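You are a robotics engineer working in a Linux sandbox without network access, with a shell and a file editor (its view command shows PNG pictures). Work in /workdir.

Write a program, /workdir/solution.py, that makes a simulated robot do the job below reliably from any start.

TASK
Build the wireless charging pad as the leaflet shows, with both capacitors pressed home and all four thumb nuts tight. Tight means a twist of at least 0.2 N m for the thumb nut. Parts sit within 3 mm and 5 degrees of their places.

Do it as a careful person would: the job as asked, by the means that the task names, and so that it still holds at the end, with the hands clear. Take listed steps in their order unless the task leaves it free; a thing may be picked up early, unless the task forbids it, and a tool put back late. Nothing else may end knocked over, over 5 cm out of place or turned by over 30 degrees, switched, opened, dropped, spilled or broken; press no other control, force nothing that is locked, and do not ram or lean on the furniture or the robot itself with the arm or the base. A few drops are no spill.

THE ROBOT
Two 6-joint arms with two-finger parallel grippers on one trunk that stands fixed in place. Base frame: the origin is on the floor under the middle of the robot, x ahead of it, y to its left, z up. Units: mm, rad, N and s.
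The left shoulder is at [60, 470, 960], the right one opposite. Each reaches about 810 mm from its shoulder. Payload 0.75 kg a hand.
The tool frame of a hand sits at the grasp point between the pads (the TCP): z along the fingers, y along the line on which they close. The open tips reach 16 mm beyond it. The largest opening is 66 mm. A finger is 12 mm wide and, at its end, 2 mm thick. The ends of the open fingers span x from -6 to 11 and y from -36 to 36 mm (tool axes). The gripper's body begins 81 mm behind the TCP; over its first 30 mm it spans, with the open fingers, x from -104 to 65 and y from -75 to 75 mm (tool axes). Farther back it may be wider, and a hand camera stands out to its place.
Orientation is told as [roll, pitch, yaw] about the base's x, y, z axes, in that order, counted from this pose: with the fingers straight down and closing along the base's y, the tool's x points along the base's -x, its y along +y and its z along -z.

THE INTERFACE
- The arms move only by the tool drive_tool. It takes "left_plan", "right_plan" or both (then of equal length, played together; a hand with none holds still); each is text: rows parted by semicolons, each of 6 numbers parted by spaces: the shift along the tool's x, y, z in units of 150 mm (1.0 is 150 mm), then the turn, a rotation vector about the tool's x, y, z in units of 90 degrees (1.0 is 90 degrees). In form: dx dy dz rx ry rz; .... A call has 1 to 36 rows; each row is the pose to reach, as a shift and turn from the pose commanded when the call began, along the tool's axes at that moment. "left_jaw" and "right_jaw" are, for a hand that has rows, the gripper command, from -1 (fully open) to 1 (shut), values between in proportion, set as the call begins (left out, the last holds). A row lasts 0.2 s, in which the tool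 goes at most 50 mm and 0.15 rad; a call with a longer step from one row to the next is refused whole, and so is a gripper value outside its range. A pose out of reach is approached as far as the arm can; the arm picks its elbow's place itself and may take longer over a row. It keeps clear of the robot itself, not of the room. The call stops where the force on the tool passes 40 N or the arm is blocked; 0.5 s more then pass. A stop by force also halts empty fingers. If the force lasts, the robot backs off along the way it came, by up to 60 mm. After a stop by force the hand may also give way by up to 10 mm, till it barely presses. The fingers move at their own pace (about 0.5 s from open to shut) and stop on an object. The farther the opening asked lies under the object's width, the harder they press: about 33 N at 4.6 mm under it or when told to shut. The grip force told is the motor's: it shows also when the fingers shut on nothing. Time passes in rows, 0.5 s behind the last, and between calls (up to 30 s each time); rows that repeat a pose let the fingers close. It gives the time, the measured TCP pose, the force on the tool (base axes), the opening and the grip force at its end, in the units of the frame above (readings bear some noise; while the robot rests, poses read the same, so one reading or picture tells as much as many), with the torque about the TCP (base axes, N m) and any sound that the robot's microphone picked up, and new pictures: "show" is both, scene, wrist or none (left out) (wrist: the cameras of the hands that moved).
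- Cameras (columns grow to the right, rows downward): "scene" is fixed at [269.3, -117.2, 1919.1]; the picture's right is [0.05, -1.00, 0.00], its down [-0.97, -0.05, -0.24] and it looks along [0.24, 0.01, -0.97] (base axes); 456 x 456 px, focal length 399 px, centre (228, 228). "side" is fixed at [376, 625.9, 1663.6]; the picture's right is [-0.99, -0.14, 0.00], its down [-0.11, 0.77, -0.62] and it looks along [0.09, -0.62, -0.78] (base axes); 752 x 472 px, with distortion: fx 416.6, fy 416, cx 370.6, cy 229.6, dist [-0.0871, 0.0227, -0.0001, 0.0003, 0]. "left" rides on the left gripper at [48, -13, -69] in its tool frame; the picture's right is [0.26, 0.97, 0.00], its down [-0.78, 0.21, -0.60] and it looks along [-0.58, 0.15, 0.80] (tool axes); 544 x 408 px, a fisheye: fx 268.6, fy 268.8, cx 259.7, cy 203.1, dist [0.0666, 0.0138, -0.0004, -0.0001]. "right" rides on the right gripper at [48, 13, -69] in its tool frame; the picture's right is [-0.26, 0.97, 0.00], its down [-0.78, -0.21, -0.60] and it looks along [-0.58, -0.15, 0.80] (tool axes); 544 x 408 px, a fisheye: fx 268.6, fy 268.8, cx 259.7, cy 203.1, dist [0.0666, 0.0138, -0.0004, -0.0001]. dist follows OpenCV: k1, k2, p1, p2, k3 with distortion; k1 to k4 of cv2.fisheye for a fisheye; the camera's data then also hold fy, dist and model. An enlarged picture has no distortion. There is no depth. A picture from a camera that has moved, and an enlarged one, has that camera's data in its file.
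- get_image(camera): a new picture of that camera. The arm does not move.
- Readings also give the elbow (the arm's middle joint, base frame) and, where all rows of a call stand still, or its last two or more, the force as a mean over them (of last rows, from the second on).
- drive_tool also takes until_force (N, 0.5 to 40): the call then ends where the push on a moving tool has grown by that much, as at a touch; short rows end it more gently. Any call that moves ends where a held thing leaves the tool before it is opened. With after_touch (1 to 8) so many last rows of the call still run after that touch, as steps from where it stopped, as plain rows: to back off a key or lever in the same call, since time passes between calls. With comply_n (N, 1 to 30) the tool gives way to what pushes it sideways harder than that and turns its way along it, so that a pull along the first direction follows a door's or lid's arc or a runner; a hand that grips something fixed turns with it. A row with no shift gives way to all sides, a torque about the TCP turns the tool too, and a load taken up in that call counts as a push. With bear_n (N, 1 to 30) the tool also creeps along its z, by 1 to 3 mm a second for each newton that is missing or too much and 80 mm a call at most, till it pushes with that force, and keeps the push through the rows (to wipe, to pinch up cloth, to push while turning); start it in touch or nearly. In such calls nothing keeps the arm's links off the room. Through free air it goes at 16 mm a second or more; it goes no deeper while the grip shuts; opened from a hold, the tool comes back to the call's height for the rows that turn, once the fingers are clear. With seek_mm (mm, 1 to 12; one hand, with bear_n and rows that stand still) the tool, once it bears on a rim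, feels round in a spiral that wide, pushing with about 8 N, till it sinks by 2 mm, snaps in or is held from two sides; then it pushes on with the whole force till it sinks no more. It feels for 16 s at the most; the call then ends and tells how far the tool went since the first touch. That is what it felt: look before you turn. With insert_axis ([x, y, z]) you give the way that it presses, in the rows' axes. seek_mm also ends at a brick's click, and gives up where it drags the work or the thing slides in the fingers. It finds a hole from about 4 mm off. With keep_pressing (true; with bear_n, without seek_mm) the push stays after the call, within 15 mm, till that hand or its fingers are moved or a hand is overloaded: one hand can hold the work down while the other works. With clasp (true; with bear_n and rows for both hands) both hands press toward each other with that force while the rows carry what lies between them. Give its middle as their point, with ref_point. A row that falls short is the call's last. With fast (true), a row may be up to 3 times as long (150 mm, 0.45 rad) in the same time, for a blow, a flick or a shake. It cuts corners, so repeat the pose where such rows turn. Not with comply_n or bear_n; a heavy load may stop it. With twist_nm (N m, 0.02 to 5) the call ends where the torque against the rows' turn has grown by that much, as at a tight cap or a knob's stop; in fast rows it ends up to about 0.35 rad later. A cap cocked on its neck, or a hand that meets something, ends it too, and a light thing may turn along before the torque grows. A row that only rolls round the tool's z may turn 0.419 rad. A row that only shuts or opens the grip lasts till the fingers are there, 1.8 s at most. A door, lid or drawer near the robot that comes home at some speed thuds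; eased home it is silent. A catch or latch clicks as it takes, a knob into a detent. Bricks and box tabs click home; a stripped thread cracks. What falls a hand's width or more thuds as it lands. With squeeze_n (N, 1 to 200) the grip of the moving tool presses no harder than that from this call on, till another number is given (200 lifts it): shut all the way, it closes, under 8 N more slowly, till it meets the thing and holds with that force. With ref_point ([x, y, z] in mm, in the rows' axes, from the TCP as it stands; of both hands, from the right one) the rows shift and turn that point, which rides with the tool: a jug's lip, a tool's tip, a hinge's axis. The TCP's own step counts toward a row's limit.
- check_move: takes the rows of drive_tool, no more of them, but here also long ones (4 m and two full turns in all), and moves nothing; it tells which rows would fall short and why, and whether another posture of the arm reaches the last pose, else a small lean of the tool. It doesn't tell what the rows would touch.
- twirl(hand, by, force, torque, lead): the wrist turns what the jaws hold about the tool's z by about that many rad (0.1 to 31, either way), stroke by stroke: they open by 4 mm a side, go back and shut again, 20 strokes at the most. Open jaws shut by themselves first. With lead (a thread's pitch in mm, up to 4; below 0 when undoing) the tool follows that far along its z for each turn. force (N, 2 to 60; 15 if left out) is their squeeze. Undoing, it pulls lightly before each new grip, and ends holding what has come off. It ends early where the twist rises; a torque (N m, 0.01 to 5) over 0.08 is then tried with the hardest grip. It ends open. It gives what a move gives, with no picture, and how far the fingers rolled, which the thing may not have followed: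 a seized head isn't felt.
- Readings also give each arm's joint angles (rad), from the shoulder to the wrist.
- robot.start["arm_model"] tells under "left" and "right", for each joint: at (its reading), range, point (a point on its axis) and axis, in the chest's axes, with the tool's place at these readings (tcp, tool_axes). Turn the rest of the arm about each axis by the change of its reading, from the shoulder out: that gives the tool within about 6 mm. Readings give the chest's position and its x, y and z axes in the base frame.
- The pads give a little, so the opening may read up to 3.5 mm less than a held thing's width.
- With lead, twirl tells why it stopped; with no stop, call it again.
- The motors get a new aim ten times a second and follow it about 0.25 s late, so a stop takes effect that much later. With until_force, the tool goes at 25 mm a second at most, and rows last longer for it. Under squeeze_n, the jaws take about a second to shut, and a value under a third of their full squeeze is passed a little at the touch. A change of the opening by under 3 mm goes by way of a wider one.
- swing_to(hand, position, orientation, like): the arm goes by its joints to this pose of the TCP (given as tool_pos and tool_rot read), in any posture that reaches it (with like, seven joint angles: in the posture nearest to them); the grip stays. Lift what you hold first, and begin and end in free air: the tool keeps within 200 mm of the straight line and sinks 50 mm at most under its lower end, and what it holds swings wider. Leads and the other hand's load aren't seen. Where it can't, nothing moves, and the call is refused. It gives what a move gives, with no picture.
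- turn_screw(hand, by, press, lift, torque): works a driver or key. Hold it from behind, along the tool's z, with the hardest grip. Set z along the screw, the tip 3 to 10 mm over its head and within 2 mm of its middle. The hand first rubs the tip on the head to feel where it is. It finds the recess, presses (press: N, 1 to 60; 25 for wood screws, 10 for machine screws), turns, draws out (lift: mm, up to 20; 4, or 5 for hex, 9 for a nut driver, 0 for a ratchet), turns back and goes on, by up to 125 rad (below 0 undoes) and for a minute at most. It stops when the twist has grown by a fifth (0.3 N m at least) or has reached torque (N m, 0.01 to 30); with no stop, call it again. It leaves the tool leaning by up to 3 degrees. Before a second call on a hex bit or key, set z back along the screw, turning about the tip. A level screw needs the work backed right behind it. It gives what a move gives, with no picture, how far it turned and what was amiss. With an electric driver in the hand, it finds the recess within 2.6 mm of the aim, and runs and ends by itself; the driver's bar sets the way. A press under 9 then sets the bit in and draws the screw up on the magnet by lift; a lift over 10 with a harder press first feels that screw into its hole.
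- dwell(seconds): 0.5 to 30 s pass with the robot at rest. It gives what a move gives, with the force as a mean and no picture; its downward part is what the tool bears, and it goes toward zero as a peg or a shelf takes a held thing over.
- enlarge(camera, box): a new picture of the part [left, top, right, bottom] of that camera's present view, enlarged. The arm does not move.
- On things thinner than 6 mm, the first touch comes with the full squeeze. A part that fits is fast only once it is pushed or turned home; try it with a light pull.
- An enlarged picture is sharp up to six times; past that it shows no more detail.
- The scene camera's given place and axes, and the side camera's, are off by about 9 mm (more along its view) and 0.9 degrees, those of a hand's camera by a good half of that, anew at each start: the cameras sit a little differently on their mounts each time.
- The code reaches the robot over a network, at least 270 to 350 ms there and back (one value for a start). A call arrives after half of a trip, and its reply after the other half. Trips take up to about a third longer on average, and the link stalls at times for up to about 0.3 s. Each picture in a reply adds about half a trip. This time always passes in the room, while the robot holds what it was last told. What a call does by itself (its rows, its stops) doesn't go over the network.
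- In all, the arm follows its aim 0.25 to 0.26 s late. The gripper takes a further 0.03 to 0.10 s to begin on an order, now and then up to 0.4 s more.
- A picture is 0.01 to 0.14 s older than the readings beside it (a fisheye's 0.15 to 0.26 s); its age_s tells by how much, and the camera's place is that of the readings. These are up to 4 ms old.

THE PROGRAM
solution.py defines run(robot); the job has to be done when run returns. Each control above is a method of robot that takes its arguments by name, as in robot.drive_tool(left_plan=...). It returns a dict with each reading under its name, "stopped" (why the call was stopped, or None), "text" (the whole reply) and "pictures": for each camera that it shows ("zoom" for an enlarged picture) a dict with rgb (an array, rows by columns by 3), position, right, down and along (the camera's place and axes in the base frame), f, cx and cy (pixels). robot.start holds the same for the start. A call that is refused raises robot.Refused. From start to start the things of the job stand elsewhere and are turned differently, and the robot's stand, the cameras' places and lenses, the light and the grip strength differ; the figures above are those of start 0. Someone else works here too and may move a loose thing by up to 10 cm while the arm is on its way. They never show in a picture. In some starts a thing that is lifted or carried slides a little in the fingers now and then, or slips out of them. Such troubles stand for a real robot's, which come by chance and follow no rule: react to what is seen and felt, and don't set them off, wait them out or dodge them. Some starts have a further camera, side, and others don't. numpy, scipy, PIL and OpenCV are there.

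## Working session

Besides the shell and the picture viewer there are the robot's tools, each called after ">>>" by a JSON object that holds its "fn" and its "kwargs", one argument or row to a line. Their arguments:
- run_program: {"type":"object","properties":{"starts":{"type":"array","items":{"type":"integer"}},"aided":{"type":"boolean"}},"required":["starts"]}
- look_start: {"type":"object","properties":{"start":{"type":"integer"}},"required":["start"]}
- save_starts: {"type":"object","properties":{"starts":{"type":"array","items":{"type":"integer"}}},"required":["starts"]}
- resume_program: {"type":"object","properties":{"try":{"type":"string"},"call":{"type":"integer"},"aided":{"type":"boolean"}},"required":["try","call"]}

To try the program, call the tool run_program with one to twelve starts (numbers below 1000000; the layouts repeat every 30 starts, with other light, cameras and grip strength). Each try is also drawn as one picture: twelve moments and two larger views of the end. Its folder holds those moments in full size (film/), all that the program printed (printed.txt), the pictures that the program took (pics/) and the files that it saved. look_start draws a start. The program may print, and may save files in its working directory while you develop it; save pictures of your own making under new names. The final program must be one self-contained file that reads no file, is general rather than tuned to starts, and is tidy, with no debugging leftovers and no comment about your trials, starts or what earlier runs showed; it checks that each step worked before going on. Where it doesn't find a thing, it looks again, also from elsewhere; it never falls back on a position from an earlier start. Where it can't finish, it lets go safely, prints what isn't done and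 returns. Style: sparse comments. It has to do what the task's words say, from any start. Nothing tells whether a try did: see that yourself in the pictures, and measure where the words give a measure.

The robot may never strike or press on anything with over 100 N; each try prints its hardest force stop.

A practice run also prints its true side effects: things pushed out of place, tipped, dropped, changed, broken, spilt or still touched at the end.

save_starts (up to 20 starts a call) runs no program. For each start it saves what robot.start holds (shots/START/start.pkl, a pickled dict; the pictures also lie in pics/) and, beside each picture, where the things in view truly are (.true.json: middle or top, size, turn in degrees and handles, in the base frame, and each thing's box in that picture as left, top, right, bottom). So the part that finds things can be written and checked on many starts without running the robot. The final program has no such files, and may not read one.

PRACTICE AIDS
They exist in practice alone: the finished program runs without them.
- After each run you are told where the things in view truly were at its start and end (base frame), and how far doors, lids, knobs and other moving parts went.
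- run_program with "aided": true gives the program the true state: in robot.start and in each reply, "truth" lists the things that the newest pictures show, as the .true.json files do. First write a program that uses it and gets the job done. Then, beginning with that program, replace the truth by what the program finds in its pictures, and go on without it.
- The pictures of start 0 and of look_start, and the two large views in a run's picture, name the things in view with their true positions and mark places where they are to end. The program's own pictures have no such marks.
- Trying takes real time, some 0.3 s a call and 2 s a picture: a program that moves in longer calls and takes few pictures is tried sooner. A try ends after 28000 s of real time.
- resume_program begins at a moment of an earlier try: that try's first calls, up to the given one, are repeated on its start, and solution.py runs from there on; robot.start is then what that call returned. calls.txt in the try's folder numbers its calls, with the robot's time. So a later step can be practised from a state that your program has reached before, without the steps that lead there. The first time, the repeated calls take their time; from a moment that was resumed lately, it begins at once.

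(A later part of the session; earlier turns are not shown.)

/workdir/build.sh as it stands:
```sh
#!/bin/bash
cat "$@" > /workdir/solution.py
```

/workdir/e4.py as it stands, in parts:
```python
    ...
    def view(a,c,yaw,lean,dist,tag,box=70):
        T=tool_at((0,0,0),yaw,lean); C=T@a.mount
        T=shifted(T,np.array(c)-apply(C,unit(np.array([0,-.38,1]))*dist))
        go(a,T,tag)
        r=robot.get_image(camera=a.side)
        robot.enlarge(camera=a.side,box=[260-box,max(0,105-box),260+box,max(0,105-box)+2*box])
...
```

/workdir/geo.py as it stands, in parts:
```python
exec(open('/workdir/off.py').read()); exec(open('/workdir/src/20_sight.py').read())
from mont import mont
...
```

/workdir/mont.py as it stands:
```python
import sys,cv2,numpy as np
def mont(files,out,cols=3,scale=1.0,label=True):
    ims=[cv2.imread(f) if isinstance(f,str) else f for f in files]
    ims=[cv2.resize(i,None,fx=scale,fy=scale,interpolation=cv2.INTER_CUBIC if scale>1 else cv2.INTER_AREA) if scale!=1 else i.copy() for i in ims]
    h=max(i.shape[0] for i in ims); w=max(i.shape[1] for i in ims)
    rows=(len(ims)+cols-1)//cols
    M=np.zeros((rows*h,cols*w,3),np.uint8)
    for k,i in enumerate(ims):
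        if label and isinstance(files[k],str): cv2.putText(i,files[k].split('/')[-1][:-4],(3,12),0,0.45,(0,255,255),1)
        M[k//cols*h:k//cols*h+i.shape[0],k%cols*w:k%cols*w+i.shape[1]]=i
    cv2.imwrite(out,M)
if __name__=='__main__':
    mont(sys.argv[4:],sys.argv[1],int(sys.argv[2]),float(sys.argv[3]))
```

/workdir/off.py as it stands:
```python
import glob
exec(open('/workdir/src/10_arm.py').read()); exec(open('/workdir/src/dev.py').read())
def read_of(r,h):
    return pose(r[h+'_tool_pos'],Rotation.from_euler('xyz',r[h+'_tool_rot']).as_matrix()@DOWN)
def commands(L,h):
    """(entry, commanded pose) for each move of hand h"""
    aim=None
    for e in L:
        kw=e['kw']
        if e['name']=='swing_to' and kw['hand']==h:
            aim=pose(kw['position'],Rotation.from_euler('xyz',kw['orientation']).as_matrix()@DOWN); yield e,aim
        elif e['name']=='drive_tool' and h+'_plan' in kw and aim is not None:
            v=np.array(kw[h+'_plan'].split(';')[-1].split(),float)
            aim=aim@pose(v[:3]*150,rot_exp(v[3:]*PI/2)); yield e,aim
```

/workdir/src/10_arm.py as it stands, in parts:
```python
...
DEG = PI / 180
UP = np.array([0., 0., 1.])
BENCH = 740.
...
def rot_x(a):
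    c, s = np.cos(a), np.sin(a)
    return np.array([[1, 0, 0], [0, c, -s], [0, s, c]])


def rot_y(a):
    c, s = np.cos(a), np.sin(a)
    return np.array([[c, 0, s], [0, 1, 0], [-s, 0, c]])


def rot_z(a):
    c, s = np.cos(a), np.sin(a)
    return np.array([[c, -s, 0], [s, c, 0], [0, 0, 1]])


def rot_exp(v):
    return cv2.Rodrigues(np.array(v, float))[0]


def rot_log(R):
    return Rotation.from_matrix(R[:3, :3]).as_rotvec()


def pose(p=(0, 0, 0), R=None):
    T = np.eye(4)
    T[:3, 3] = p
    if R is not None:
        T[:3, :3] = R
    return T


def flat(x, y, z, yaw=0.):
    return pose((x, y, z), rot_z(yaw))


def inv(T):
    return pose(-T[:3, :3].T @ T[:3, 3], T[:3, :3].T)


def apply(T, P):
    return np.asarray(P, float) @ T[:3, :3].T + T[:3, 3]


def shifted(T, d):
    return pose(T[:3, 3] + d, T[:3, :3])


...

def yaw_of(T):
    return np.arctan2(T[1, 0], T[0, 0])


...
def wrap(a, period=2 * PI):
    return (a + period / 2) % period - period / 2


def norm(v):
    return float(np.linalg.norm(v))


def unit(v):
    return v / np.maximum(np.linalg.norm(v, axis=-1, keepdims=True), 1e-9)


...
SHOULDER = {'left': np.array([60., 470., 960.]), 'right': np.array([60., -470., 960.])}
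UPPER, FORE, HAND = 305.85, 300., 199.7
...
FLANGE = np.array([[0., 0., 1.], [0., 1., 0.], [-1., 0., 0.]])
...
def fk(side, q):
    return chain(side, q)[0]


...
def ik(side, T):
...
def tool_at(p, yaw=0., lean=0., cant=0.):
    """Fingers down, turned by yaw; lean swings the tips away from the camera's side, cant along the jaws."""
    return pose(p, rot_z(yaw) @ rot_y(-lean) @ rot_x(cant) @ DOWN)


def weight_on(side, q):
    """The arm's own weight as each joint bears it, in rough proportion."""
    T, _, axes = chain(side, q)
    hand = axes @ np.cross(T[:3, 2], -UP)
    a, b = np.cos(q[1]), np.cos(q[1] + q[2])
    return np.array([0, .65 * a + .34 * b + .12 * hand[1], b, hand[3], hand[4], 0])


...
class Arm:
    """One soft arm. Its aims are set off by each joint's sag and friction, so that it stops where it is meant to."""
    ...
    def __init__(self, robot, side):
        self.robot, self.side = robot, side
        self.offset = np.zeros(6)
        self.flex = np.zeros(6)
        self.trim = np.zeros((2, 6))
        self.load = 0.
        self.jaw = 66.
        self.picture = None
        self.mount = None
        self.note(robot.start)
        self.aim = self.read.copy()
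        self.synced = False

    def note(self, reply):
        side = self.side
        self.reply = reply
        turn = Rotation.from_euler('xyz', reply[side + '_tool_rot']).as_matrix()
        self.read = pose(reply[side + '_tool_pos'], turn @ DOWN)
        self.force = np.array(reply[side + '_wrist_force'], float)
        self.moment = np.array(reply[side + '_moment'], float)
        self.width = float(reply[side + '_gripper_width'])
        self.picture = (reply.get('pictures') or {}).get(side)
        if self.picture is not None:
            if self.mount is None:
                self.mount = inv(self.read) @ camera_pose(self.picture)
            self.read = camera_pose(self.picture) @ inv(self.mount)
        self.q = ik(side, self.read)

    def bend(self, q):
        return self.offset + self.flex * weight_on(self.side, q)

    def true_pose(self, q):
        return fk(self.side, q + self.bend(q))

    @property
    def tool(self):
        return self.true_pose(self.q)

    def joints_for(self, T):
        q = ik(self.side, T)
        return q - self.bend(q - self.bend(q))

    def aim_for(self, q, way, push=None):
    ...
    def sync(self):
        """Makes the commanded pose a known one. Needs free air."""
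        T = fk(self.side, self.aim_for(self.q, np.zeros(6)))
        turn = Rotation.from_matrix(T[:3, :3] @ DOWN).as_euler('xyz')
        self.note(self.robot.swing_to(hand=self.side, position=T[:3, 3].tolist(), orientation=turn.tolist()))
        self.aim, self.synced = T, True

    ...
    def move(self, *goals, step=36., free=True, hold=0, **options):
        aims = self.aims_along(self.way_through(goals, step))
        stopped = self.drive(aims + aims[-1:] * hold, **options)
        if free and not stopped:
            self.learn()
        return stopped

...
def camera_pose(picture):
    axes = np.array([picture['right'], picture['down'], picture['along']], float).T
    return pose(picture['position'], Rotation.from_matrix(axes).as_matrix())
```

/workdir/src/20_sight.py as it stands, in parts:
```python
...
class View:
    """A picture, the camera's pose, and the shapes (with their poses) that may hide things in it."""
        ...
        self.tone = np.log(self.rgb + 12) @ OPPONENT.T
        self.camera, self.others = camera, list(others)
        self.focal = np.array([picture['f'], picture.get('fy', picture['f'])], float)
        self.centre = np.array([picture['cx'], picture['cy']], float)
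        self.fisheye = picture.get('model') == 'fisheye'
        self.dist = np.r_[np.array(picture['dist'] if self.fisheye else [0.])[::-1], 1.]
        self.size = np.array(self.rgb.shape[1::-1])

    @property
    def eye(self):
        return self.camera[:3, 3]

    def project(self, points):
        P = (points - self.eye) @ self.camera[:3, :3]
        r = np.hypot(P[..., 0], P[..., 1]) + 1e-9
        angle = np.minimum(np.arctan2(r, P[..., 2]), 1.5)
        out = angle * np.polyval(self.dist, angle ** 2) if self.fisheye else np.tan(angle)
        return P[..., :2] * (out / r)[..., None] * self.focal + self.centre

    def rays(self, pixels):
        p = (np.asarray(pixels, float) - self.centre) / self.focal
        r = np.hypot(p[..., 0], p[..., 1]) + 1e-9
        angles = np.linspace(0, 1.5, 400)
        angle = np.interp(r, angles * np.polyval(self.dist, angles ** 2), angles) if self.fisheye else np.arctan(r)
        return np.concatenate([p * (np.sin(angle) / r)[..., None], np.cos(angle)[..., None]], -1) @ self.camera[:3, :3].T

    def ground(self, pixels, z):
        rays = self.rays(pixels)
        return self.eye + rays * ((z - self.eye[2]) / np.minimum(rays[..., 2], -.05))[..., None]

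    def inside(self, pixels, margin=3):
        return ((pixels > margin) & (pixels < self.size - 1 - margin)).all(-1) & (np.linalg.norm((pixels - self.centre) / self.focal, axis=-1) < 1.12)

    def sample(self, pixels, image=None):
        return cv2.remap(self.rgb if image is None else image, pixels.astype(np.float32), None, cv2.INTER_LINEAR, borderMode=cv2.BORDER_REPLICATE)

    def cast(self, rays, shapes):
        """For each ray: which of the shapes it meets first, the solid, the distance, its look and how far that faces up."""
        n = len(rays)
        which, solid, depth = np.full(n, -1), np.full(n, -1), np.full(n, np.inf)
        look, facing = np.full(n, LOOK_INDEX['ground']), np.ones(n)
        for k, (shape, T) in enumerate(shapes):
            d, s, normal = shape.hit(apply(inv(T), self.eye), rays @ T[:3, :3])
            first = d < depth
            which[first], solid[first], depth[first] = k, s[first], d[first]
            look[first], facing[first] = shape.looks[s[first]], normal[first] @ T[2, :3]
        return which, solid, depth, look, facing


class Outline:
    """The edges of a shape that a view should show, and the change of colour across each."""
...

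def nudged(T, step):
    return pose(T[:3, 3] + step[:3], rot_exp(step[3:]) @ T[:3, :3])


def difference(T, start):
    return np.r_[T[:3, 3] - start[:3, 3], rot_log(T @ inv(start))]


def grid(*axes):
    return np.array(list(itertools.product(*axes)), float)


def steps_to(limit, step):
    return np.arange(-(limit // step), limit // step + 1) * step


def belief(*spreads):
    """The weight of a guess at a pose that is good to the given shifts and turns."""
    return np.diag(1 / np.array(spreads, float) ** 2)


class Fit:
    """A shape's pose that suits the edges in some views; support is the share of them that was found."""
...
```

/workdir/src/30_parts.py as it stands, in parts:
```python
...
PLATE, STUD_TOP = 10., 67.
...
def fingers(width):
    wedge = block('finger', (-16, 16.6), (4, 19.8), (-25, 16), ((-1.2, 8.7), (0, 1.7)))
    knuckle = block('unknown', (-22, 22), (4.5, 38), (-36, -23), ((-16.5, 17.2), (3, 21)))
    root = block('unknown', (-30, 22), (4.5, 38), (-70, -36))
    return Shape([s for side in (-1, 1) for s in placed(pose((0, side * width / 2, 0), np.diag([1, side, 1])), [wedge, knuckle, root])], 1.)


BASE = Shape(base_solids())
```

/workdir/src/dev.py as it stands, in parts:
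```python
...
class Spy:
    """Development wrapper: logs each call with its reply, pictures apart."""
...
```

```bash
cd /workdir; cat > c3.py <<'EOF'
exec(open('/workdir/geo.py').read())
D=pickle.load(open('v/cal.pkl','rb'))
def fk2(h,q,dl):
    A0=rot_z(q[0]);A1=A0@rot_y(q[1]);A2=A1@rot_y(q[2]);A3=A2@rot_x(q[3]);A4=A3@rot_y(q[4])
    return pose(SHOULDER[h]+(UPPER+dl[0])*A1[:,0]+(FORE+dl[1])*A2[:,0]+(HAND+dl[2])*A4[:,0],A4@rot_x(q[5])@FLANGE)
def fit(d,h,mode):
    M0=inv(d['F'])@d['M']; rec=d['rec']
    sig=np.r_[np.full(6,.05),np.full(3,15 if 'shift' in mode else 1e-3),np.full(3,.01 if 'tilt' in mode else 1e-6),[1,1,1],[.01]*3,[.3,.3,.005],np.full(3,10 if 'len' in mode else 1e-3),np.full(6,.02 if 'flex' in mode else 1e-6)]
    def cam(x,q): return nudged(pose(SHOULDER[h]),x[6:12])@pose(-SHOULDER[h])@fk2(h,q+x[:6]+x[24:30]*weight_on(h,q),x[21:24])@nudged(M0,x[12:18])
    def errs(x):
        B=d['B']@flat(x[18],x[19],0,x[20]); return np.array([difference(r['C']@inv(cam(x,r['q']))@B,r['T']) for r in rec])
    Ws=[np.linalg.cholesky(np.linalg.inv(np.linalg.inv(r['W'])+np.diag([.2,.2,.2,.001,.001,.001])**2)).T for r in rec]
    def res(x):
        E=errs(x); return np.r_[np.concatenate([W@e for W,e in zip(Ws,E)]),x/sig]
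    s=least_squares(res,np.zeros(30),x_scale=sig); return s.x,errs(s.x),2*s.cost
if __name__=='__main__':
  for mode in ('shift','len','shift len','shift tilt','shift flex'):
    print('==',mode)
    for (run,h),d in D.items():
        x,E,c=fit(d,h,mode)
        print(run[-3:],h[0],'%.0f'%c,'off',x[:6]*57,*(['shift',x[6:9]] if 'shift' in mode else []),*(['len',x[21:24]] if 'len' in mode else []),*(['tilt',x[9:11]*57] if 'tilt' in mode else []),*(['flex',x[25:29]*57] if 'flex' in mode else []),'mt',x[12:15],x[15:18]*57)
EOF
export OMP_NUM_THREADS=1; time python3 c3.py
```

```text
== shift
rt2 l 240 off [ 0.86  0.07  0.06 -3.08  3.04  3.16] shift [ 9.38  3.32 -0.92] mt [-0.48  0.74 -1.53] [ 0.27 -0.33 -0.06]
rt2 r 283 off [-0.49  0.42 -0.68  2.15 -2.92 -2.77] shift [-11.75  -3.05   2.76] mt [ 0.65 -0.35 -0.21] [-0.26 -0.26  0.04]
rt3 l 119 off [-1.89  0.37 -0.03  4.95  1.84  1.52] shift [ 9.32 -0.23 -2.24] mt [ 0.17 -0.24 -1.76] [-0.04 -0.3   0.11]
rt3 r 165 off [ 0.26  0.28  0.05 -0.99 -2.78 -0.39] shift [-9.25 -0.98  1.08] mt [0.49 0.61 0.03] [ 0.09 -0.23 -0.18]
rt8 l 139 off [ 1.24  0.04 -0.16 -1.83 -1.43  0.64] shift [-10.1   -4.85  -1.72] mt [-0.63  0.82 -2.34] [ 0.32 -0.27 -0.17]
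rt8 r 124 off [ 1.35  0.38 -0.29 -2.57  0.81 -1.56] shift [ 6.28 -3.81  0.36] mt [0.24 0.44 0.37] [ 0.11 -0.35 -0.18]
t17 l 131 off [-0.96  0.15  0.09  4.26 -1.63  1.35] shift [-7.31 -4.89 -1.77] mt [-0.07  0.01 -0.96] [-0.03 -0.4   0.06]
t17 r 113 off [ 1.25 -0.    0.09 -2.65  0.24 -0.41] shift [ 6.01 -1.12 -1.16] mt [0.56 0.29 0.06] [-0.08 -0.2  -0.06]
== len
rt2 l 255 off [ 1.71  0.2  -0.1  -3.07  3.14  3.21] len [ 1.86  1.94 -0.52] mt [-0.67  0.85 -0.01] [ 0.3  -0.32 -0.08]
rt2 r 433 off [ 0.13  0.22 -0.56  2.18 -2.93 -2.85] len [-4.62 -3.4  -3.8 ] mt [ 1.05 -0.47 -0.04] [-0.27 -0.28  0.1 ]
rt3 l 157 off [-1.21  0.52 -0.13  4.95  1.89  1.48] len [ 1.96  2.7  -0.08] mt [ 0.05 -0.29 -0.  ] [-0.04 -0.3   0.13]
rt3 r 343 off [ 0.93  0.22  0.18 -1.02 -2.86 -0.41] len [-2.63 -2.33 -2.2 ] mt [ 0.79  0.57 -0.02] [ 0.08 -0.26 -0.15]
rt8 l 155 off [ 0.31  0.16 -0.2  -1.81 -1.49  0.6 ] len [-2.92 -0.69 -3.41] mt [-0.47  0.78 -0.03] [ 0.3  -0.29 -0.17]
rt8 r 124 off [ 0.72  0.34 -0.35 -2.57  0.88 -1.64] len [0.17 1.18 0.62] mt [0.05 0.29 0.01] [ 0.08 -0.32 -0.15]
t17 l 174 off [-1.76  0.22  0.18  4.26 -1.74  1.32] len [-1.3  -0.29 -1.22] mt [ 0.11 -0.07 -0.01] [-0.05 -0.43  0.06]
t17 r 111 off [ 0.82  0.08 -0.01 -2.65  0.34 -0.44] len [0.74 1.83 0.82] mt [0.66 0.29 0.01] [-0.09 -0.24 -0.06]
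== shift len
rt2 l 229 off [ 0.86  0.14 -0.01 -3.08  3.1   3.17] shift [ 8.34  4.39 -0.49] len [ 0.87  0.9  -1.15] mt [-0.53  0.76 -0.01] [ 0.28 -0.34 -0.06]
rt2 r 275 off [-0.46  0.46 -0.71  2.16 -2.93 -2.72] shift [-11.3   -3.07   3.75] len [-1.14  0.46 -0.22] mt [ 0.65 -0.3  -0.  ] [-0.24 -0.25  0.03]
rt3 l 104 off [-1.9   0.43 -0.07  4.94  1.89  1.5 ] shift [ 8.74  1.08 -1.36] len [ 0.49  1.2  -1.36] mt [ 0.22 -0.31 -0.01] [-0.04 -0.32  0.12]
rt3 r 159 off [ 0.25  0.31  0.06 -0.97 -2.77 -0.39] shift [-9.93 -1.76  2.25] len [0.34 0.99 0.76] mt [0.57 0.68 0.01] [ 0.1  -0.25 -0.2 ]
rt8 l 128 off [ 1.25  0.11 -0.28 -1.82 -1.4   0.66] shift [-9.74 -5.51 -1.5 ] len [-1.39  0.07 -3.16] mt [-0.78  0.85 -0.03] [ 0.32 -0.26 -0.17]
rt8 r 115 off [ 1.35  0.42 -0.33 -2.55  0.83 -1.58] shift [ 5.28 -4.89  1.5 ] len [0.02 1.3  0.97] mt [0.2  0.41 0.01] [ 0.11 -0.35 -0.18]
t17 l 122 off [-0.97  0.19  0.03  4.26 -1.56  1.35] shift [-8.32 -4.   -1.29] len [ 0.54  1.02 -0.52] mt [-0.07 -0.   -0.01] [-0.04 -0.41  0.06]
t17 r 103 off [ 1.25  0.08  0.01 -2.65  0.31 -0.42] shift [ 5.26 -2.08 -0.04] len [-0.04  1.28  0.35] mt [0.71 0.35 0.  ] [-0.08 -0.24 -0.07]
== shift tilt
rt2 l 201 off [ 0.8  -0.41  0.09 -3.04  3.1   3.12] shift [10.52  3.62  0.03] tilt [0.17 0.54] mt [-0.05  0.48 -1.06] [ 0.19 -0.44 -0.01]
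rt2 r 110 off [-0.47 -0.31 -0.64  2.04 -2.81 -2.67] shift [-10.17  -4.14   2.1 ] tilt [-0.02  0.91] mt [1.02 0.54 0.2 ] [ 0.04 -0.35 -0.2 ]
rt3 l 79 off [-1.81 -0.28  0.12  4.94  1.86  1.55] shift [ 9.21 -1.5  -0.82] tilt [0.63 0.18] mt [ 0.38 -0.09 -1.18] [ 0.01 -0.37  0.04]
rt3 r 123 off [ 0.22  0.39  0.06 -0.95 -2.8  -0.49] shift [-10.34  -0.07   1.08] tilt [-0.15 -0.33] mt [0.27 0.23 0.07] [-0.04 -0.19 -0.08]
rt8 l 112 off [ 1.14 -0.35 -0.1  -1.78 -1.39  0.55] shift [-8.79 -4.39 -1.36] tilt [0.07 0.45] mt [-0.18  0.36 -2.16] [ 0.17 -0.37 -0.07]
rt8 r 114 off [ 1.29 -0.09 -0.23 -2.59  0.84 -1.58] shift [ 6.78 -3.47  1.37] tilt [-0.28  0.39] mt [0.64 0.57 0.78] [ 0.15 -0.43 -0.19]
t17 l 106 off [-0.91 -0.12  0.13  4.24 -1.6   1.38] shift [-7.34 -5.69 -1.03] tilt [0.32 0.11] mt [ 0.11  0.07 -0.66] [-0.   -0.46  0.03]
t17 r 110 off [ 1.23 -0.25  0.13 -2.66  0.28 -0.39] shift [ 6.54 -0.99 -0.44] tilt [-0.18  0.2 ] mt [0.89 0.41 0.28] [-0.03 -0.28 -0.08]
== shift flex
rt2 l 233 off [ 0.86  0.12  0.06 -3.08  3.11  3.16] shift [ 9.53  3.07 -1.16] flex [-0.06 -0.01  0.05 -0.17] mt [-0.34  0.71 -1.74] [ 0.26 -0.36 -0.06]
rt2 r 275 off [-0.45  0.57 -0.4   2.17 -2.91 -2.7 ] shift [-11.85  -4.06   2.76] flex [-0.   -0.5  -0.14 -0.02] mt [ 0.38 -0.33 -0.45] [-0.25 -0.19  0.02]
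rt3 l 107 off [-1.91  0.78 -0.22  4.95  1.89  1.49] shift [ 9.42  0.08 -1.19] flex [-0.29  0.05  0.08 -0.09] mt [ 0.39 -0.38 -1.62] [-0.06 -0.35  0.12]
rt3 r 127 off [ 0.21  0.13  0.61 -1.05 -2.64 -0.48] shift [-10.03  -0.6   -0.85] flex [ 0.15 -0.7  -0.1  -0.42] mt [ 0.2   0.42 -0.95] [ 0.02 -0.18 -0.14]
rt8 l 131 off [ 1.25  0.37 -0.42 -1.83 -1.54  0.65] shift [-10.68  -4.33   0.18] flex [-0.2   0.17  0.09  0.26] mt [-0.59  0.79 -1.33] [ 0.32 -0.3  -0.16]
rt8 r 119 off [ 1.34  0.51 -0.12 -2.56  0.8  -1.59] shift [ 5.91 -3.99  1.3 ] flex [-0.05 -0.26  0.08  0.02] mt [0.26 0.42 0.89] [ 0.11 -0.35 -0.18]
t17 l 116 off [-0.96  0.22  0.34  4.25 -1.6   1.36] shift [-7.56 -4.67 -0.67] flex [ 0.03 -0.39  0.17  0.06] mt [ 0.02 -0.02 -0.23] [-0.04 -0.43  0.06]
t17 r 99 off [ 1.25  0.3   0.37 -2.66  0.31 -0.41] shift [ 5.71 -1.57 -0.35] flex [-0.1  -0.54 -0.01 -0.04] mt [ 0.61  0.35 -0.  ] [-0.09 -0.21 -0.08]
real	0m32.718s
user	0m32.669s
sys	0m0.040s
```

```bash
cd /workdir; cat > c4.py <<'EOF'
exec(open('/workdir/geo.py').read())
D=pickle.load(open('v/cal.pkl','rb'))
def fit(run,mode,use=None):
    H=('left','right'); ds=[D[run,h] for h in H]
    one=np.r_[np.full(6,.05),np.full(3,10 if 'shift' in mode else 1e-3),np.full(3,.01 if 'tilt' in mode else 1e-6),[1,1,1],[.01]*3,np.full(6,.02 if 'flex' in mode else 1e-6)]
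    sig=np.r_[one,one,[50,50,20 if 'z' in mode else 1e-3],[.03 if 'lev' in mode else 1e-6]*2,.1]
    def errs(X):
        B=nudged(ds[0]['B'],X[48:]); E=[]
        for i,(h,d) in enumerate(zip(H,ds)):
            x=X[24*i:24*i+24]; M=nudged(inv(d['F'])@d['M'],x[12:18]); P=nudged(pose(SHOULDER[h]),x[6:12])@pose(-SHOULDER[h])
            E+=[difference(r['C']@inv(P@fk(h,r['q']+x[:6]+x[18:24]*weight_on(h,r['q']))@M)@B,r['T']) for r in d['rec']]
        return np.array(E)
    Ws=[np.linalg.cholesky(np.linalg.inv(np.linalg.inv(r['W'])+np.diag([.2,.2,.2,.001,.001,.001])**2)).T for d in ds for r in d['rec']]
    def res(x):
        E=errs(x); return np.r_[np.concatenate([W@e for W,e in zip(Ws,E)]),x/sig]
    s=least_squares(res,np.zeros(54),x_scale=sig); return s.x,errs(s.x),2*s.cost,np.linalg.inv(s.jac.T@s.jac)
for mode in ('','z lev','z lev flex','shift','z lev shift','shift tilt'):
    print('==',mode)
    for run in ('009_start2','009_start3','009_start8','009_start17'):
        x,E,c,C=fit(run,mode)
        print(run[-3:],'%.0f'%c,x[:6]*57,x[24:30]*57,'base',x[48:]*[1,1,1,57,57,57],*([x[6:9],x[30:33]] if 'shift' in mode else []),*([x[19:23]*57,x[43:47]*57] if 'flex' in mode else []))
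    print('sd',np.diag(C)[:6]**.5*57,np.diag(C)[48:]**.5*[1,1,1,57,57,57])
EOF
export OMP_NUM_THREADS=1; time python3 c4.py
```

```text
== 
rt2 634 [ 2.53  0.12  0.08 -3.07  3.04  3.45] [ 0.44  0.27 -0.7   2.13 -2.7  -3.29] base [ 2.83  9.07 -0.   -0.   -0.    1.41]
rt3 300 [-0.71  0.48  0.06  4.95  1.72  1.57] [ 1.33  0.19  0.05 -0.99 -2.73 -0.47] base [1.29 7.84 0.   0.   0.   1.16]
rt8 271 [ 0.19  0.14 -0.14 -1.82 -1.49  0.57] [ 0.41  0.34 -0.28 -2.56  0.81 -1.5 ] base [ 1.2  -3.55  0.    0.   -0.   -1.03]
t17 288 [-1.99  0.25  0.13  4.26 -1.73  1.19] [ 0.63  0.12  0.06 -2.65  0.16 -0.13] base [ 0.54 -3.37  0.   -0.    0.   -0.89]
sd [0.03 0.05 0.05 0.02 0.03 0.51] [0.22 0.24 0.   0.   0.   0.04]
== z lev
rt2 484 [ 2.59 -0.29  0.17 -3.02  3.03  3.49] [ 0.38  0.01 -0.69  2.05 -2.65 -3.31] base [ 4.27  8.92  2.83 -0.19 -0.55  1.42]
rt3 245 [-0.72  0.68 -0.01  4.9   1.74  1.58] [ 1.37  0.35  0.01 -0.95 -2.75 -0.49] base [ 0.68  7.99 -1.33  0.08  0.31  1.16]
rt8 228 [ 0.22 -0.05 -0.15 -1.77 -1.42  0.52] [ 0.41  0.07 -0.26 -2.59  0.84 -1.56] base [ 1.9  -3.13  2.67  0.14 -0.28 -0.99]
t17 260 [-1.99  0.1   0.12  4.25 -1.67  1.23] [ 0.62  0.05 -0.   -2.67  0.26 -0.1 ] base [ 0.69 -3.6   1.73 -0.15 -0.02 -0.92]
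sd [0.03 0.07 0.06 0.02 0.04 0.51] [0.24 0.25 0.55 0.04 0.04 0.04]
== z lev flex
rt2 410 [ 2.45 -0.85  0.29 -3.01  3.15  3.32] [ 0.49 -0.76 -0.81  2.03 -2.63 -3.21] base [ 2.73  8.71  6.24 -0.16 -0.66  1.42] [ 0.23  0.11  0.04 -0.3 ] [ 0.29  0.57  0.03 -0.23]
rt3 203 [-0.7   0.92 -0.12  4.91  1.82  1.56] [ 1.35  0.29  0.53 -1.01 -2.72 -0.54] base [ 1.1   7.74 -1.33  0.03  0.27  1.2 ] [-0.26 -0.03  0.2   0.02] [ 0.15 -0.59 -0.02 -0.27]
rt8 216 [ 0.26  0.13 -0.28 -1.78 -1.5   0.58] [ 0.35  0.21 -0.09 -2.59  0.83 -1.61] base [ 2.62 -3.41  1.58  0.12 -0.27 -1.01] [-0.12  0.06  0.08  0.23] [-0.01 -0.28  0.02  0.  ]
t17 214 [-1.95  0.35  0.39  4.23 -1.62  1.26] [ 0.54  0.53  0.26 -2.66  0.33 -0.19] base [ 1.48 -3.86 -0.11 -0.16  0.03 -0.91] [-0.02 -0.56  0.18  0.17] [-0.15 -0.57 -0.08 -0.09]
sd [0.04 0.16 0.12 0.02 0.06 0.51] [0.33 0.4  0.91 0.04 0.05 0.05]
== shift
rt2 522 [ 1.88  0.07  0.06 -3.08  3.04  3.16] [ 0.52  0.42 -0.68  2.15 -2.92 -2.77] base [ 0.44  7.17 -0.   -0.   -0.    1.05] [ 2.11  3.12 -0.92] [-2.13 -3.4   2.75]
rt3 284 [-0.86  0.37 -0.03  4.95  1.84  1.52] [ 1.33  0.28  0.05 -0.99 -2.78 -0.39] base [ 0.72  7.11  0.   -0.    0.    1.08] [ 0.65  0.42 -2.23] [-0.69 -0.71  1.07]
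rt8 262 [ 0.23  0.04 -0.16 -1.83 -1.43  0.65] [ 0.33  0.38 -0.29 -2.57  0.81 -1.56] base [ 1.67 -3.71  0.    0.   -0.   -1.06] [ 0.11 -0.44 -1.72] [-0.18  0.58  0.36]
t17 244 [-1.66  0.15  0.09  4.26 -1.63  1.35] [ 0.57 -0.    0.09 -2.65  0.24 -0.41] base [ 1.67 -2.43  0.   -0.    0.   -0.72] [-1.04 -1.73 -1.76] [ 0.95  1.82 -1.15]
sd [0.78 0.06 0.06 0.02 0.05 0.51] [7.11 9.26 0.   0.   0.   0.78]
== z lev shift
rt2 314 [ 1.85 -0.54  0.11 -3.03  3.11  3.11] [ 0.54  0.05 -0.69  2.06 -2.85 -2.67] base [ 1.56  6.92  3.41 -0.23 -0.66  1.06] [ 2.07  4.03 -2.8 ] [-2.13 -4.31  1.96]
rt3 237 [-0.81  0.52 -0.03  4.9   1.81  1.59] [ 1.29  0.47  0.03 -0.96 -2.8  -0.47] base [ 0.57  7.13 -0.88  0.    0.3   1.07] [ 0.64 -0.1  -1.55] [-0.67 -0.18  1.76]
rt8 227 [ 0.21 -0.08 -0.15 -1.77 -1.41  0.54] [ 0.37  0.1  -0.27 -2.59  0.83 -1.57] base [ 1.95 -3.29  2.38  0.13 -0.28 -1.01] [ 0.14 -0.04 -0.62] [-0.23  0.18  0.03]
t17 224 [-1.67  0.08  0.11  4.24 -1.63  1.38] [ 0.57  0.18  0.05 -2.66  0.22 -0.36] base [ 1.55 -2.74  0.74 -0.19  0.04 -0.75] [-1.07 -1.69 -1.48] [0.99 1.8  1.32]
sd [0.78 0.08 0.06 0.02 0.05 0.51] [7.11 9.26 6.69 0.04 0.05 0.78]
== shift tilt
rt2 311 [ 1.76 -0.41  0.09 -3.04  3.1   3.12] [ 0.5  -0.31 -0.64  2.04 -2.81 -2.67] base [-0.94  7.43 -0.   -0.   -0.    1.03] [2.02 3.85 0.03] [-1.99 -4.14  2.09]
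rt3 200 [-0.76 -0.28  0.12  4.94  1.86  1.55] [ 1.29  0.39  0.06 -0.95 -2.8  -0.5 ] base [ 1.39  7.66 -0.   -0.    0.    1.14] [ 0.69 -0.7  -0.82] [-0.75  0.4   1.07]
rt8 224 [ 0.22 -0.35 -0.1  -1.78 -1.39  0.56] [ 0.36 -0.09 -0.22 -2.59  0.84 -1.58] base [ 0.76 -3.72 -0.    0.   -0.   -1.01] [ 0.15 -0.36 -1.36] [-0.19  0.5   1.37]
t17 216 [-1.62 -0.12  0.13  4.24 -1.6   1.38] [ 0.54 -0.25  0.13 -2.67  0.28 -0.39] base [ 1.51 -2.37  0.   -0.   -0.   -0.76] [-1.02 -2.19 -1.03] [ 0.98  2.28 -0.44]
sd [0.94 0.14 0.06 0.02 0.05 0.51] [7.12 9.28 0.   0.   0.   0.78]
real	1m10.414s
user	1m10.347s
sys	0m0.052s
```

```bash
cd /workdir; cat > t.py <<'EOF'
exec(open('/workdir/geo.py').read())
ims=[]
for st,nx,ny in ((0,600,-60),(8,500,-10),(16,500,90),(19,500,40)):
    S=pickle.load(open(f'shots/{st}/start.pkl','rb')); p=S['pictures']['scene']; v=View(p,camera_pose(p))
    g=v.rgb; m=((g.min(2)>120)&(np.abs(g[...,0]-g[...,1])<22)&(g[...,0]>g[...,2]-2)&(g[...,0]>g[...,1]-6)).astype(np.uint8)
    m=cv2.morphologyEx(m,cv2.MORPH_OPEN,np.ones((2,2))); n,lab=cv2.connectedComponents(m)
    c=v.project(np.array([nx+230.,ny,840])).astype(int); k=np.bincount(lab[c[1]-12:c[1]+12,c[0]-25:c[0]+25].ravel())[1:].argmax()+1
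    hull=cv2.convexHull(np.argwhere(lab==k)[:,::-1].astype(np.int32)); quad=cv2.approxPolyDP(hull,8,True)[:,0]
    G=v.ground(quad,742.); o=np.argsort(G[:,0]); w=norm(G[o[0]]-G[o[1]]); w2=norm(G[o[2]]-G[o[3]])
    top=v.eye+(G[o[2:4]]-v.eye)*w/w2
    print(st,len(quad),(G[o[:2]]-[nx,ny,740]).round(),(top-[nx,ny,740]).round(),w)
EOF
python3 t.py
```

```text
0 5 [[ 156.  210.    2.]
 [ 165. -204.    2.]] [[  87.  233.  453.]
 [ 178. -172.  453.]] 414.5219164745929
8 4 [[ 148. -196.    2.]
 [ 158.  220.    2.]] [[ 294. -204.  264.]
 [ 302.  213.  264.]] 416.34973417989335
16 4 [[ 155. -162.    2.]
 [ 160.  248.    2.]] [[ 305. -166.  253.]
 [ 309.  244.  253.]] 410.4116641365954
19 4 [[ 176.  201.    2.]
 [ 181. -215.    2.]] [[ 317.  202.  280.]
 [ 324. -214.  280.]] 415.604106578575
```

```bash
cd /workdir; python3 - <<'EOF'
import cv2,numpy as np
from mont import mont
ims=[cv2.imread(f'shots/{s}/pics/000_side.png') for s in (0,5,8,13)]
mont(ims,'v/a.png',2,1.3)
EOF
```

```text
(no output)
```

View /workdir/v/a.png

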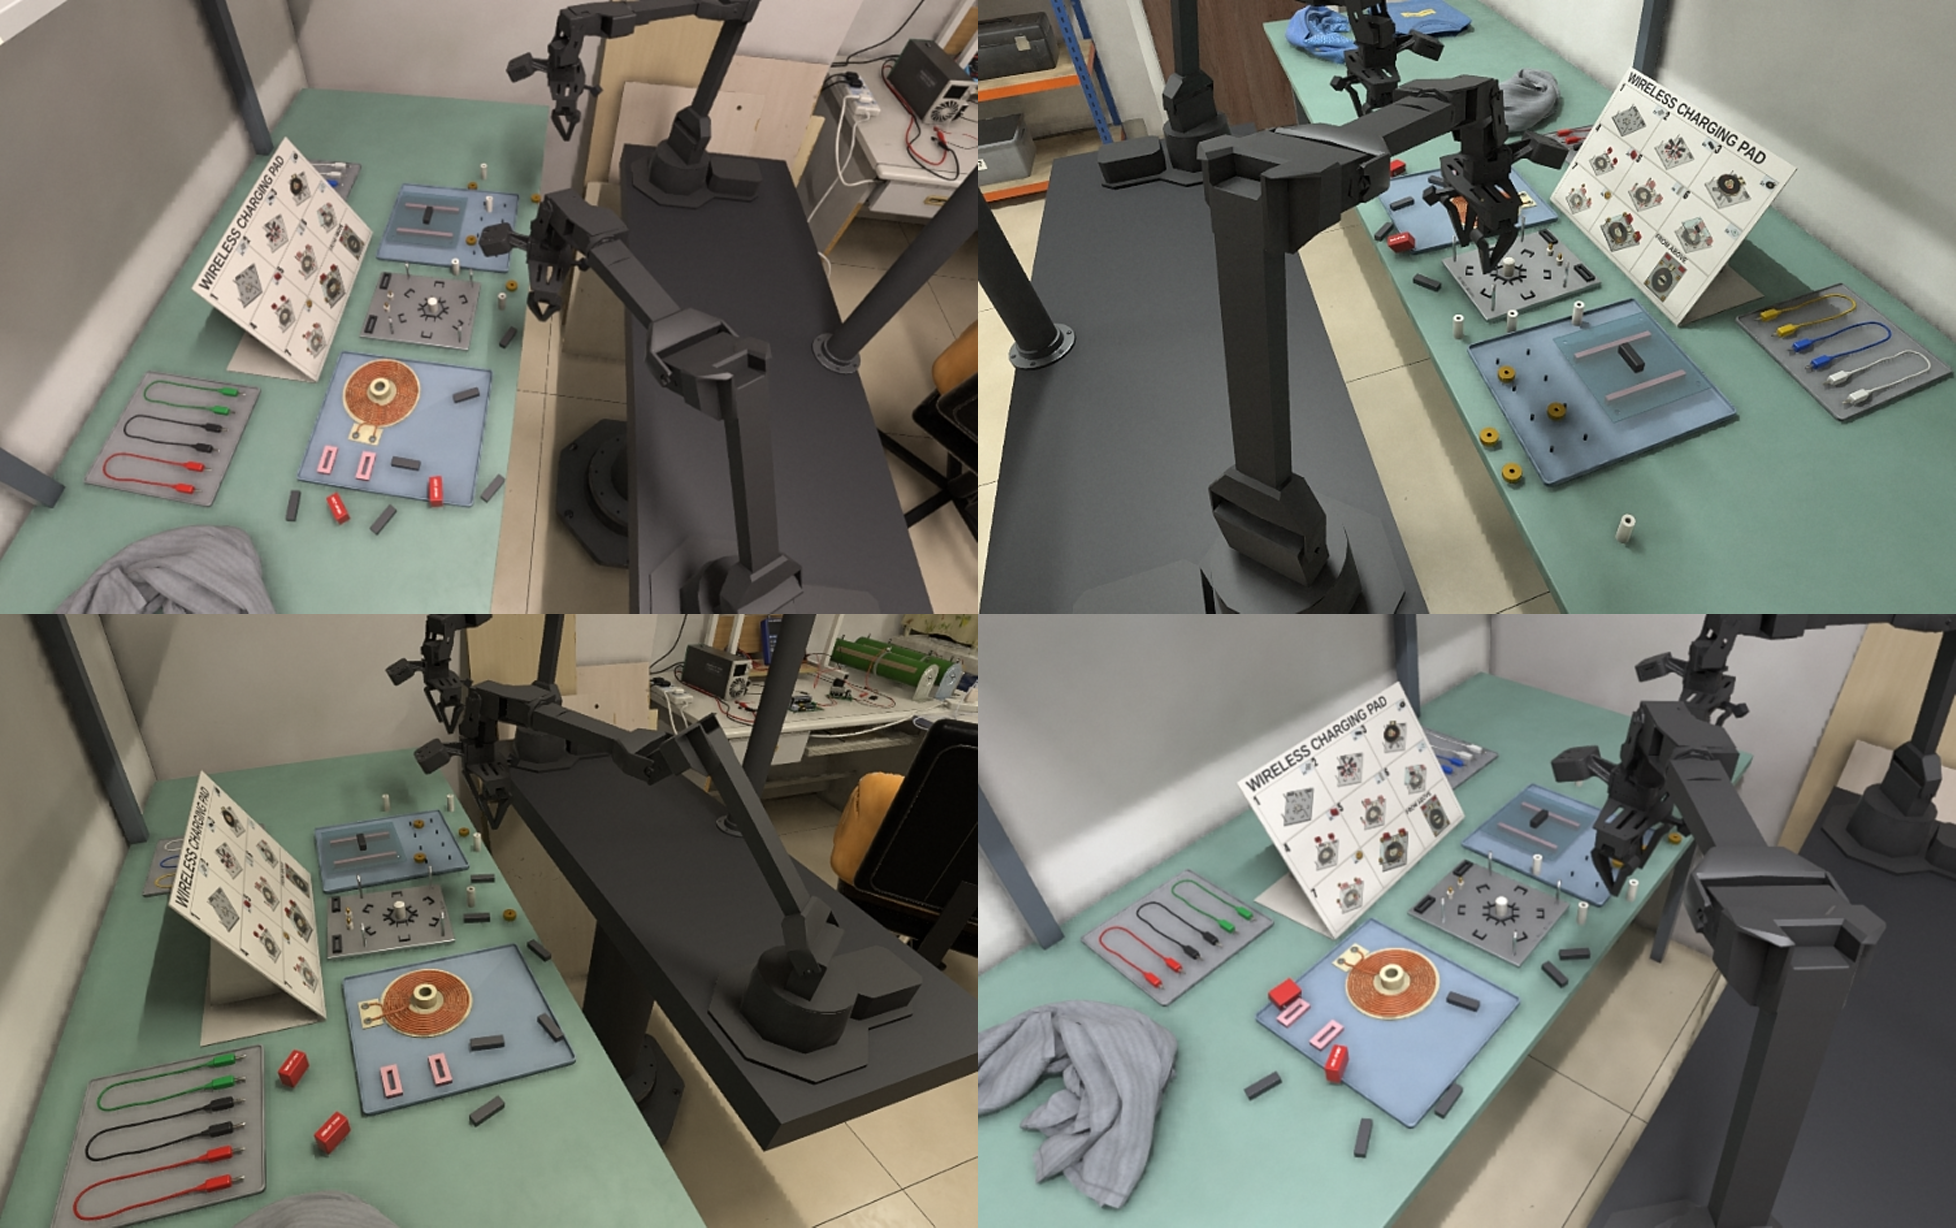

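```bash
cd /workdir; python3 - <<'EOF'
s=open('src/10_arm.py').read()
s=s.replace('''def rot_log(R):
    return Rotation.from_matrix(R[:3, :3]).as_rotvec()
''','''def rot_log(R):
    v = np.array([R[2, 1] - R[1, 2], R[0, 2] - R[2, 0], R[1, 0] - R[0, 1]]) / 2
    sine, cosine = norm(v), (R[0, 0] + R[1, 1] + R[2, 2] - 1) / 2
    if cosine < -.9:
        return Rotation.from_matrix(R[:3, :3]).as_rotvec()
    return v * (np.arctan2(sine, cosine) / sine if sine > 1e-9 else 1)
''')
s=s.replace('''def yaw_of(T):''','''def nudged(T, step):
    return pose(T[:3, 3] + step[:3], rot_exp(step[3:]) @ T[:3, :3])


def difference(T, start):
    return np.r_[T[:3, 3] - start[:3, 3], rot_log(T @ inv(start))]


def mean_pose(poses):
    return nudged(poses[0], np.mean([difference(T, poses[0]) for T in poses], 0))


def yaw_of(T):''')
s=s.replace('''        self.offset = np.zeros(6)
        self.flex = np.zeros(6)
''','''        self.offset, self.root = np.zeros(6), np.eye(4)
''')
s=s.replace('''        self.picture = None
        self.mount = None
        self.note(robot.start)
''','''        self.mounts = []
        self.note(robot.start)
        self.mount = self.told_mount
''')
s=s.replace('''            if self.mount is None:
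                self.mount = inv(self.read) @ camera_pose(self.picture)
            self.read = camera_pose(self.picture) @ inv(self.mount)
''','''            if len(self.mounts) < 10:
                self.mounts.append(inv(self.read) @ camera_pose(self.picture))
                self.told_mount = mean_pose(self.mounts)
            self.read = camera_pose(self.picture) @ inv(self.told_mount)
''')
s=s.replace('''    def bend(self, q):
        return self.offset + self.flex * weight_on(self.side, q)

    def true_pose(self, q):
        return fk(self.side, q + self.bend(q))

    @property
    def tool(self):
        return self.true_pose(self.q)

    def joints_for(self, T):
        q = ik(self.side, T)
        return q - self.bend(q - self.bend(q))
''','''    @property
    def tool(self):
        return self.root @ fk(self.side, self.q + self.offset)

    def joints_for(self, T):
        return ik(self.side, inv(self.root) @ T) - self.offset
''')
open('src/10_arm.py','w').write(s)
s=open('src/20_sight.py').read()
s=s.replace('''def nudged(T, step):
    return pose(T[:3, 3] + step[:3], rot_exp(step[3:]) @ T[:3, :3])


def difference(T, start):
    return np.r_[T[:3, 3] - start[:3, 3], rot_log(T @ inv(start))]


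''','')
s=s.replace('''    def cast(self, rays, shapes):''','''    def open_at(self, pixels):
        """Whether the pixels are in the picture and clear of the shapes known to be in the way."""
        coarse = np.dstack(np.meshgrid(np.arange(0, self.size[0] + 3, 4), np.arange(0, self.size[1] + 3, 4)))
        free = self.cast(self.rays(coarse).reshape(-1, 3), self.others)[0] < 0
        free = cv2.erode(free.reshape(coarse.shape[:2]).astype(np.float32), np.ones((3, 3)))
        return self.inside(pixels) & (self.sample(pixels / 4, free) > .5)

    def cast(self, rays, shapes):''')
open('src/20_sight.py','w').write(s)
EOF
cat > src/40_find.py <<'EOF'


# ---------------------------------------------------------------- finding the base, and learning each arm's errors from it

def level_grid(centre, half, z, step):
    x, y = np.meshgrid(centre[0] + steps_to(half, step), centre[1] + steps_to(half, step))
    return np.dstack([x, y, np.full(x.shape, z)])


def find_base(view, centre, spread, yaws):
    """Looks for the pattern of black brackets round the given place."""
    step, half = 2., 70
    points = level_grid(centre, spread + half * step, BENCH + PLATE + 3, step)
    pixels = view.project(points)
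    grey, seen = view.sample(pixels).mean(2) + 10, view.open_at(pixels)
    dark = (np.clip((.85 - grey / cv2.morphologyEx(grey, cv2.MORPH_CLOSE, np.ones((11, 11)))) / .3, 0, 1) * seen).astype(np.float32)
    dark = (cv2.GaussianBlur(dark, (0, 0), 1.2) - cv2.GaussianBlur(dark, (0, 0), 5)) * seen
    found = []
    for scale, yaw in itertools.product((.92, .96, 1, 1.04, 1.08), yaws):
        pattern = np.zeros((2 * half + 1,) * 2, np.uint8)
        for look, rings in BASE.solids:
            if look == 'black':
                corners = (rings[0] @ rot_z(yaw).T)[:, :2] * scale / step + half
                cv2.fillConvexPoly(pattern, np.round(corners * 8).astype(np.int32), 255, cv2.LINE_AA, 3)
        _, score, _, (i, j) = cv2.minMaxLoc(cv2.matchTemplate(dark, np.float32(pattern / pattern.sum()), cv2.TM_CCORR))
        hub = view.eye + (points[j + half, i + half] - view.eye) / scale
        found.append((score, pose(hub - UP * (PLATE + 3), rot_z(yaw))))
    found.sort(key=lambda v: -v[0])
    guesses = []
    for _, T in found[:60]:
        if len(guesses) < 2 or all(abs(wrap(yaw_of(T) - yaw_of(other))) > .4 for other in guesses):
            guesses.append(T)
    fits = [Fit([view], BASE, T, belief(40, 40, 40, .3, .3, .3), 10.) for T in guesses[:7]]
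    best = max(fits, key=lambda fit: fit.support)
    return best if best.support > .6 and best.count > 250 else None


def find_fingers(arm, pictures):
    """Where the open fingers truly are, in the tool's frame as the camera's told place has it."""
    shape, views = fingers(66.), [View(picture, arm.told_mount) for picture in pictures]
    guesses = [pose(d) for d in grid(steps_to(16, 1.6), steps_to(12, 1.5), steps_to(16, 4))]
    scores = sum(Outline(view, shape, np.eye(4), 100).scores(guesses, 3.) for view in views[:2])
    return Fit(views, shape, np.eye(4), belief(6, 6, 6, .006, .006, .006), 7., guesses[scores.argmax()])


def calibrate(arms, sightings, base):
    """Fits joint offsets, shoulders and camera mounts to sightings of the base. Returns the base's pose."""
    spreads = np.r_[np.tile(np.r_[[.05] * 6, 3, 3, 2, np.ones(6)], len(arms)), 3, .006, .006, 50, 50, .2]
    shapes = {arm: np.linalg.cholesky(np.linalg.inv(arm.fingers.weight) + np.diag([.2, .2, .2, .002, .002, .002]) ** 2) for arm in arms}

    def settings(x):
        trunk = nudged(pose((450, 0, BENCH)), np.r_[0, 0, x[-6:-3], 0]) @ pose((-450, 0, -BENCH))
        out = {arm: (v[:6], shifted(trunk, v[6:9]), inv(nudged(arm.fingers.pose, shapes[arm] @ v[9:])) @ arm.told_mount)
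               for arm, v in zip(arms, x[:-6].reshape(-1, 15))}
        return out, flat(base[0, 3] + x[-3], base[1, 3] + x[-2], BENCH, yaw_of(base) + x[-1])

    seen = []
    for arm, told, camera, fit in sightings:
        scatter = np.linalg.inv(fit.weight) + np.diag([.25, .25, .25, .001, .001, .001]) ** 2
        seen.append((arm, ik(arm.side, told @ inv(arm.told_mount)), camera, fit.pose, np.linalg.inv(np.linalg.cholesky(scatter))))

    def residuals(x):
        values, where = settings(x)
        out = []
        for arm, q, camera, T, weight in seen:
            offset, root, mount = values[arm]
            miss = weight @ difference(camera @ inv(root @ fk(arm.side, q + offset) @ mount) @ where, T)
            out.append(miss / (1 + miss @ miss / 60) ** .25)
        return np.r_[np.concatenate(out), x / spreads]

    values, where = settings(least_squares(residuals, np.zeros(len(spreads)), x_scale=spreads, method='lm', ftol=1e-4).x)
    for arm in arms:
        arm.offset, arm.root, arm.mount = values[arm]
    return where
EOF
cat > e6.py <<'EOF'
def view_of(arm, picture=None):
    tool = arm.tool
    return View(picture or arm.picture, tool @ arm.mount, [(fingers(arm.width), tool)])

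def looking_at(arm, point, distance, turn=0., lean=0., cant=0., ray=(0, -.33, 1)):
    away = np.asarray(point) - SHOULDER[arm.side]
    for extra in np.arange(0, .7, .05):
        T = tool_at((0, 0, 0), np.arctan2(away[1], away[0]) + turn, lean, cant)
        T = pose(R=rot_exp(unit(np.cross(away, UP)) * extra)) @ T
        T = shifted(T, point - apply(T @ arm.mount, unit(np.array(ray)) * distance))
        if arm.joints_for(T)[2] > .6: break
    return T

def run(robot):
    robot=Spy(robot)
    A=[Arm(robot,s) for s in SHOULDER]
    for a in A: a.sync()
    park={'left':tool_at((300,450,1000)),'right':tool_at((300,-450,1000))}
    A[1].move(park['right']); base=None; sight=[]
    for a in A:
        sg=1 if a.side=='left' else -1
        robot.tag='first'
        a.move(looking_at(a,(490,0,BENCH) if base is None else base[:3,3],370,sg*.5),hold=1,look=True,jaw=66.)
        a.fingers=find_fingers(a,[a.picture,robot.start['pictures'][a.side]]); a.mount=inv(a.fingers.pose)@a.told_mount
        v=view_of(a); f=find_base(v,(490,0),200,np.arange(0,360,4)*DEG)
        print(a.side,'fingers %.2f'%a.fingers.support,f and f.support)
        if f is None: return
        sight.append((a,camera_pose(a.picture),v.camera,f)); base=calibrate(A[:A.index(a)+1],sight,f.pose if base is None else base)
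        robot.tag='cal'
        for turn,lean,cant,d in ((0,.45,0,260),(-.9,0,0,220),(-.5,.3,-.25,230),(0,0,0,190),(.7,.3,.25,230),(1.3,0,0,260)):
            a.move(looking_at(a,apply(base,(10,0,10)),d,sg*turn,lean,sg*cant),hold=1,look=True); v=view_of(a)
            f=find_base(v,base[:2,3],40,yaw_of(base)+np.arange(-6,7,3)*DEG)
            if f: 
                sight.append((a,camera_pose(a.picture),v.camera,f)); print('  %.2f'%f.support,difference(f.pose,base)*[1,1,1,57,57,57])
                base=calibrate(A[:A.index(a)+1],sight,base)
        robot.tag='survey'; c=apply(base,(24,0,0))
        for dx,dy in ((-160,20),(-160,230),(-30,230),(120,250),(140,440),(-10,440),(-160,440)):
            P=c+[dx,sg*dy,0]; away=P-SHOULDER[a.side]
            a.move(looking_at(a,P,310,-np.arctan2(away[1],away[0])-sg*.25,0,ray=(0,-.5,1)),hold=1,look=True)
        a.move(park[a.side])
    print(a.reply['time'],[x.offset*57 for x in A],base[:3,3],yaw_of(base)*57.3)
    pickle.dump(dict(base=base,arms={a.side:(a.offset,a.root,a.mount,a.told_mount) for a in A}),open('cal.pkl','wb'))
EOF
./build.sh src/10_arm.py src/20_sight.py src/30_parts.py src/40_find.py src/dev.py e6.py
```

```text
(no output)
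```

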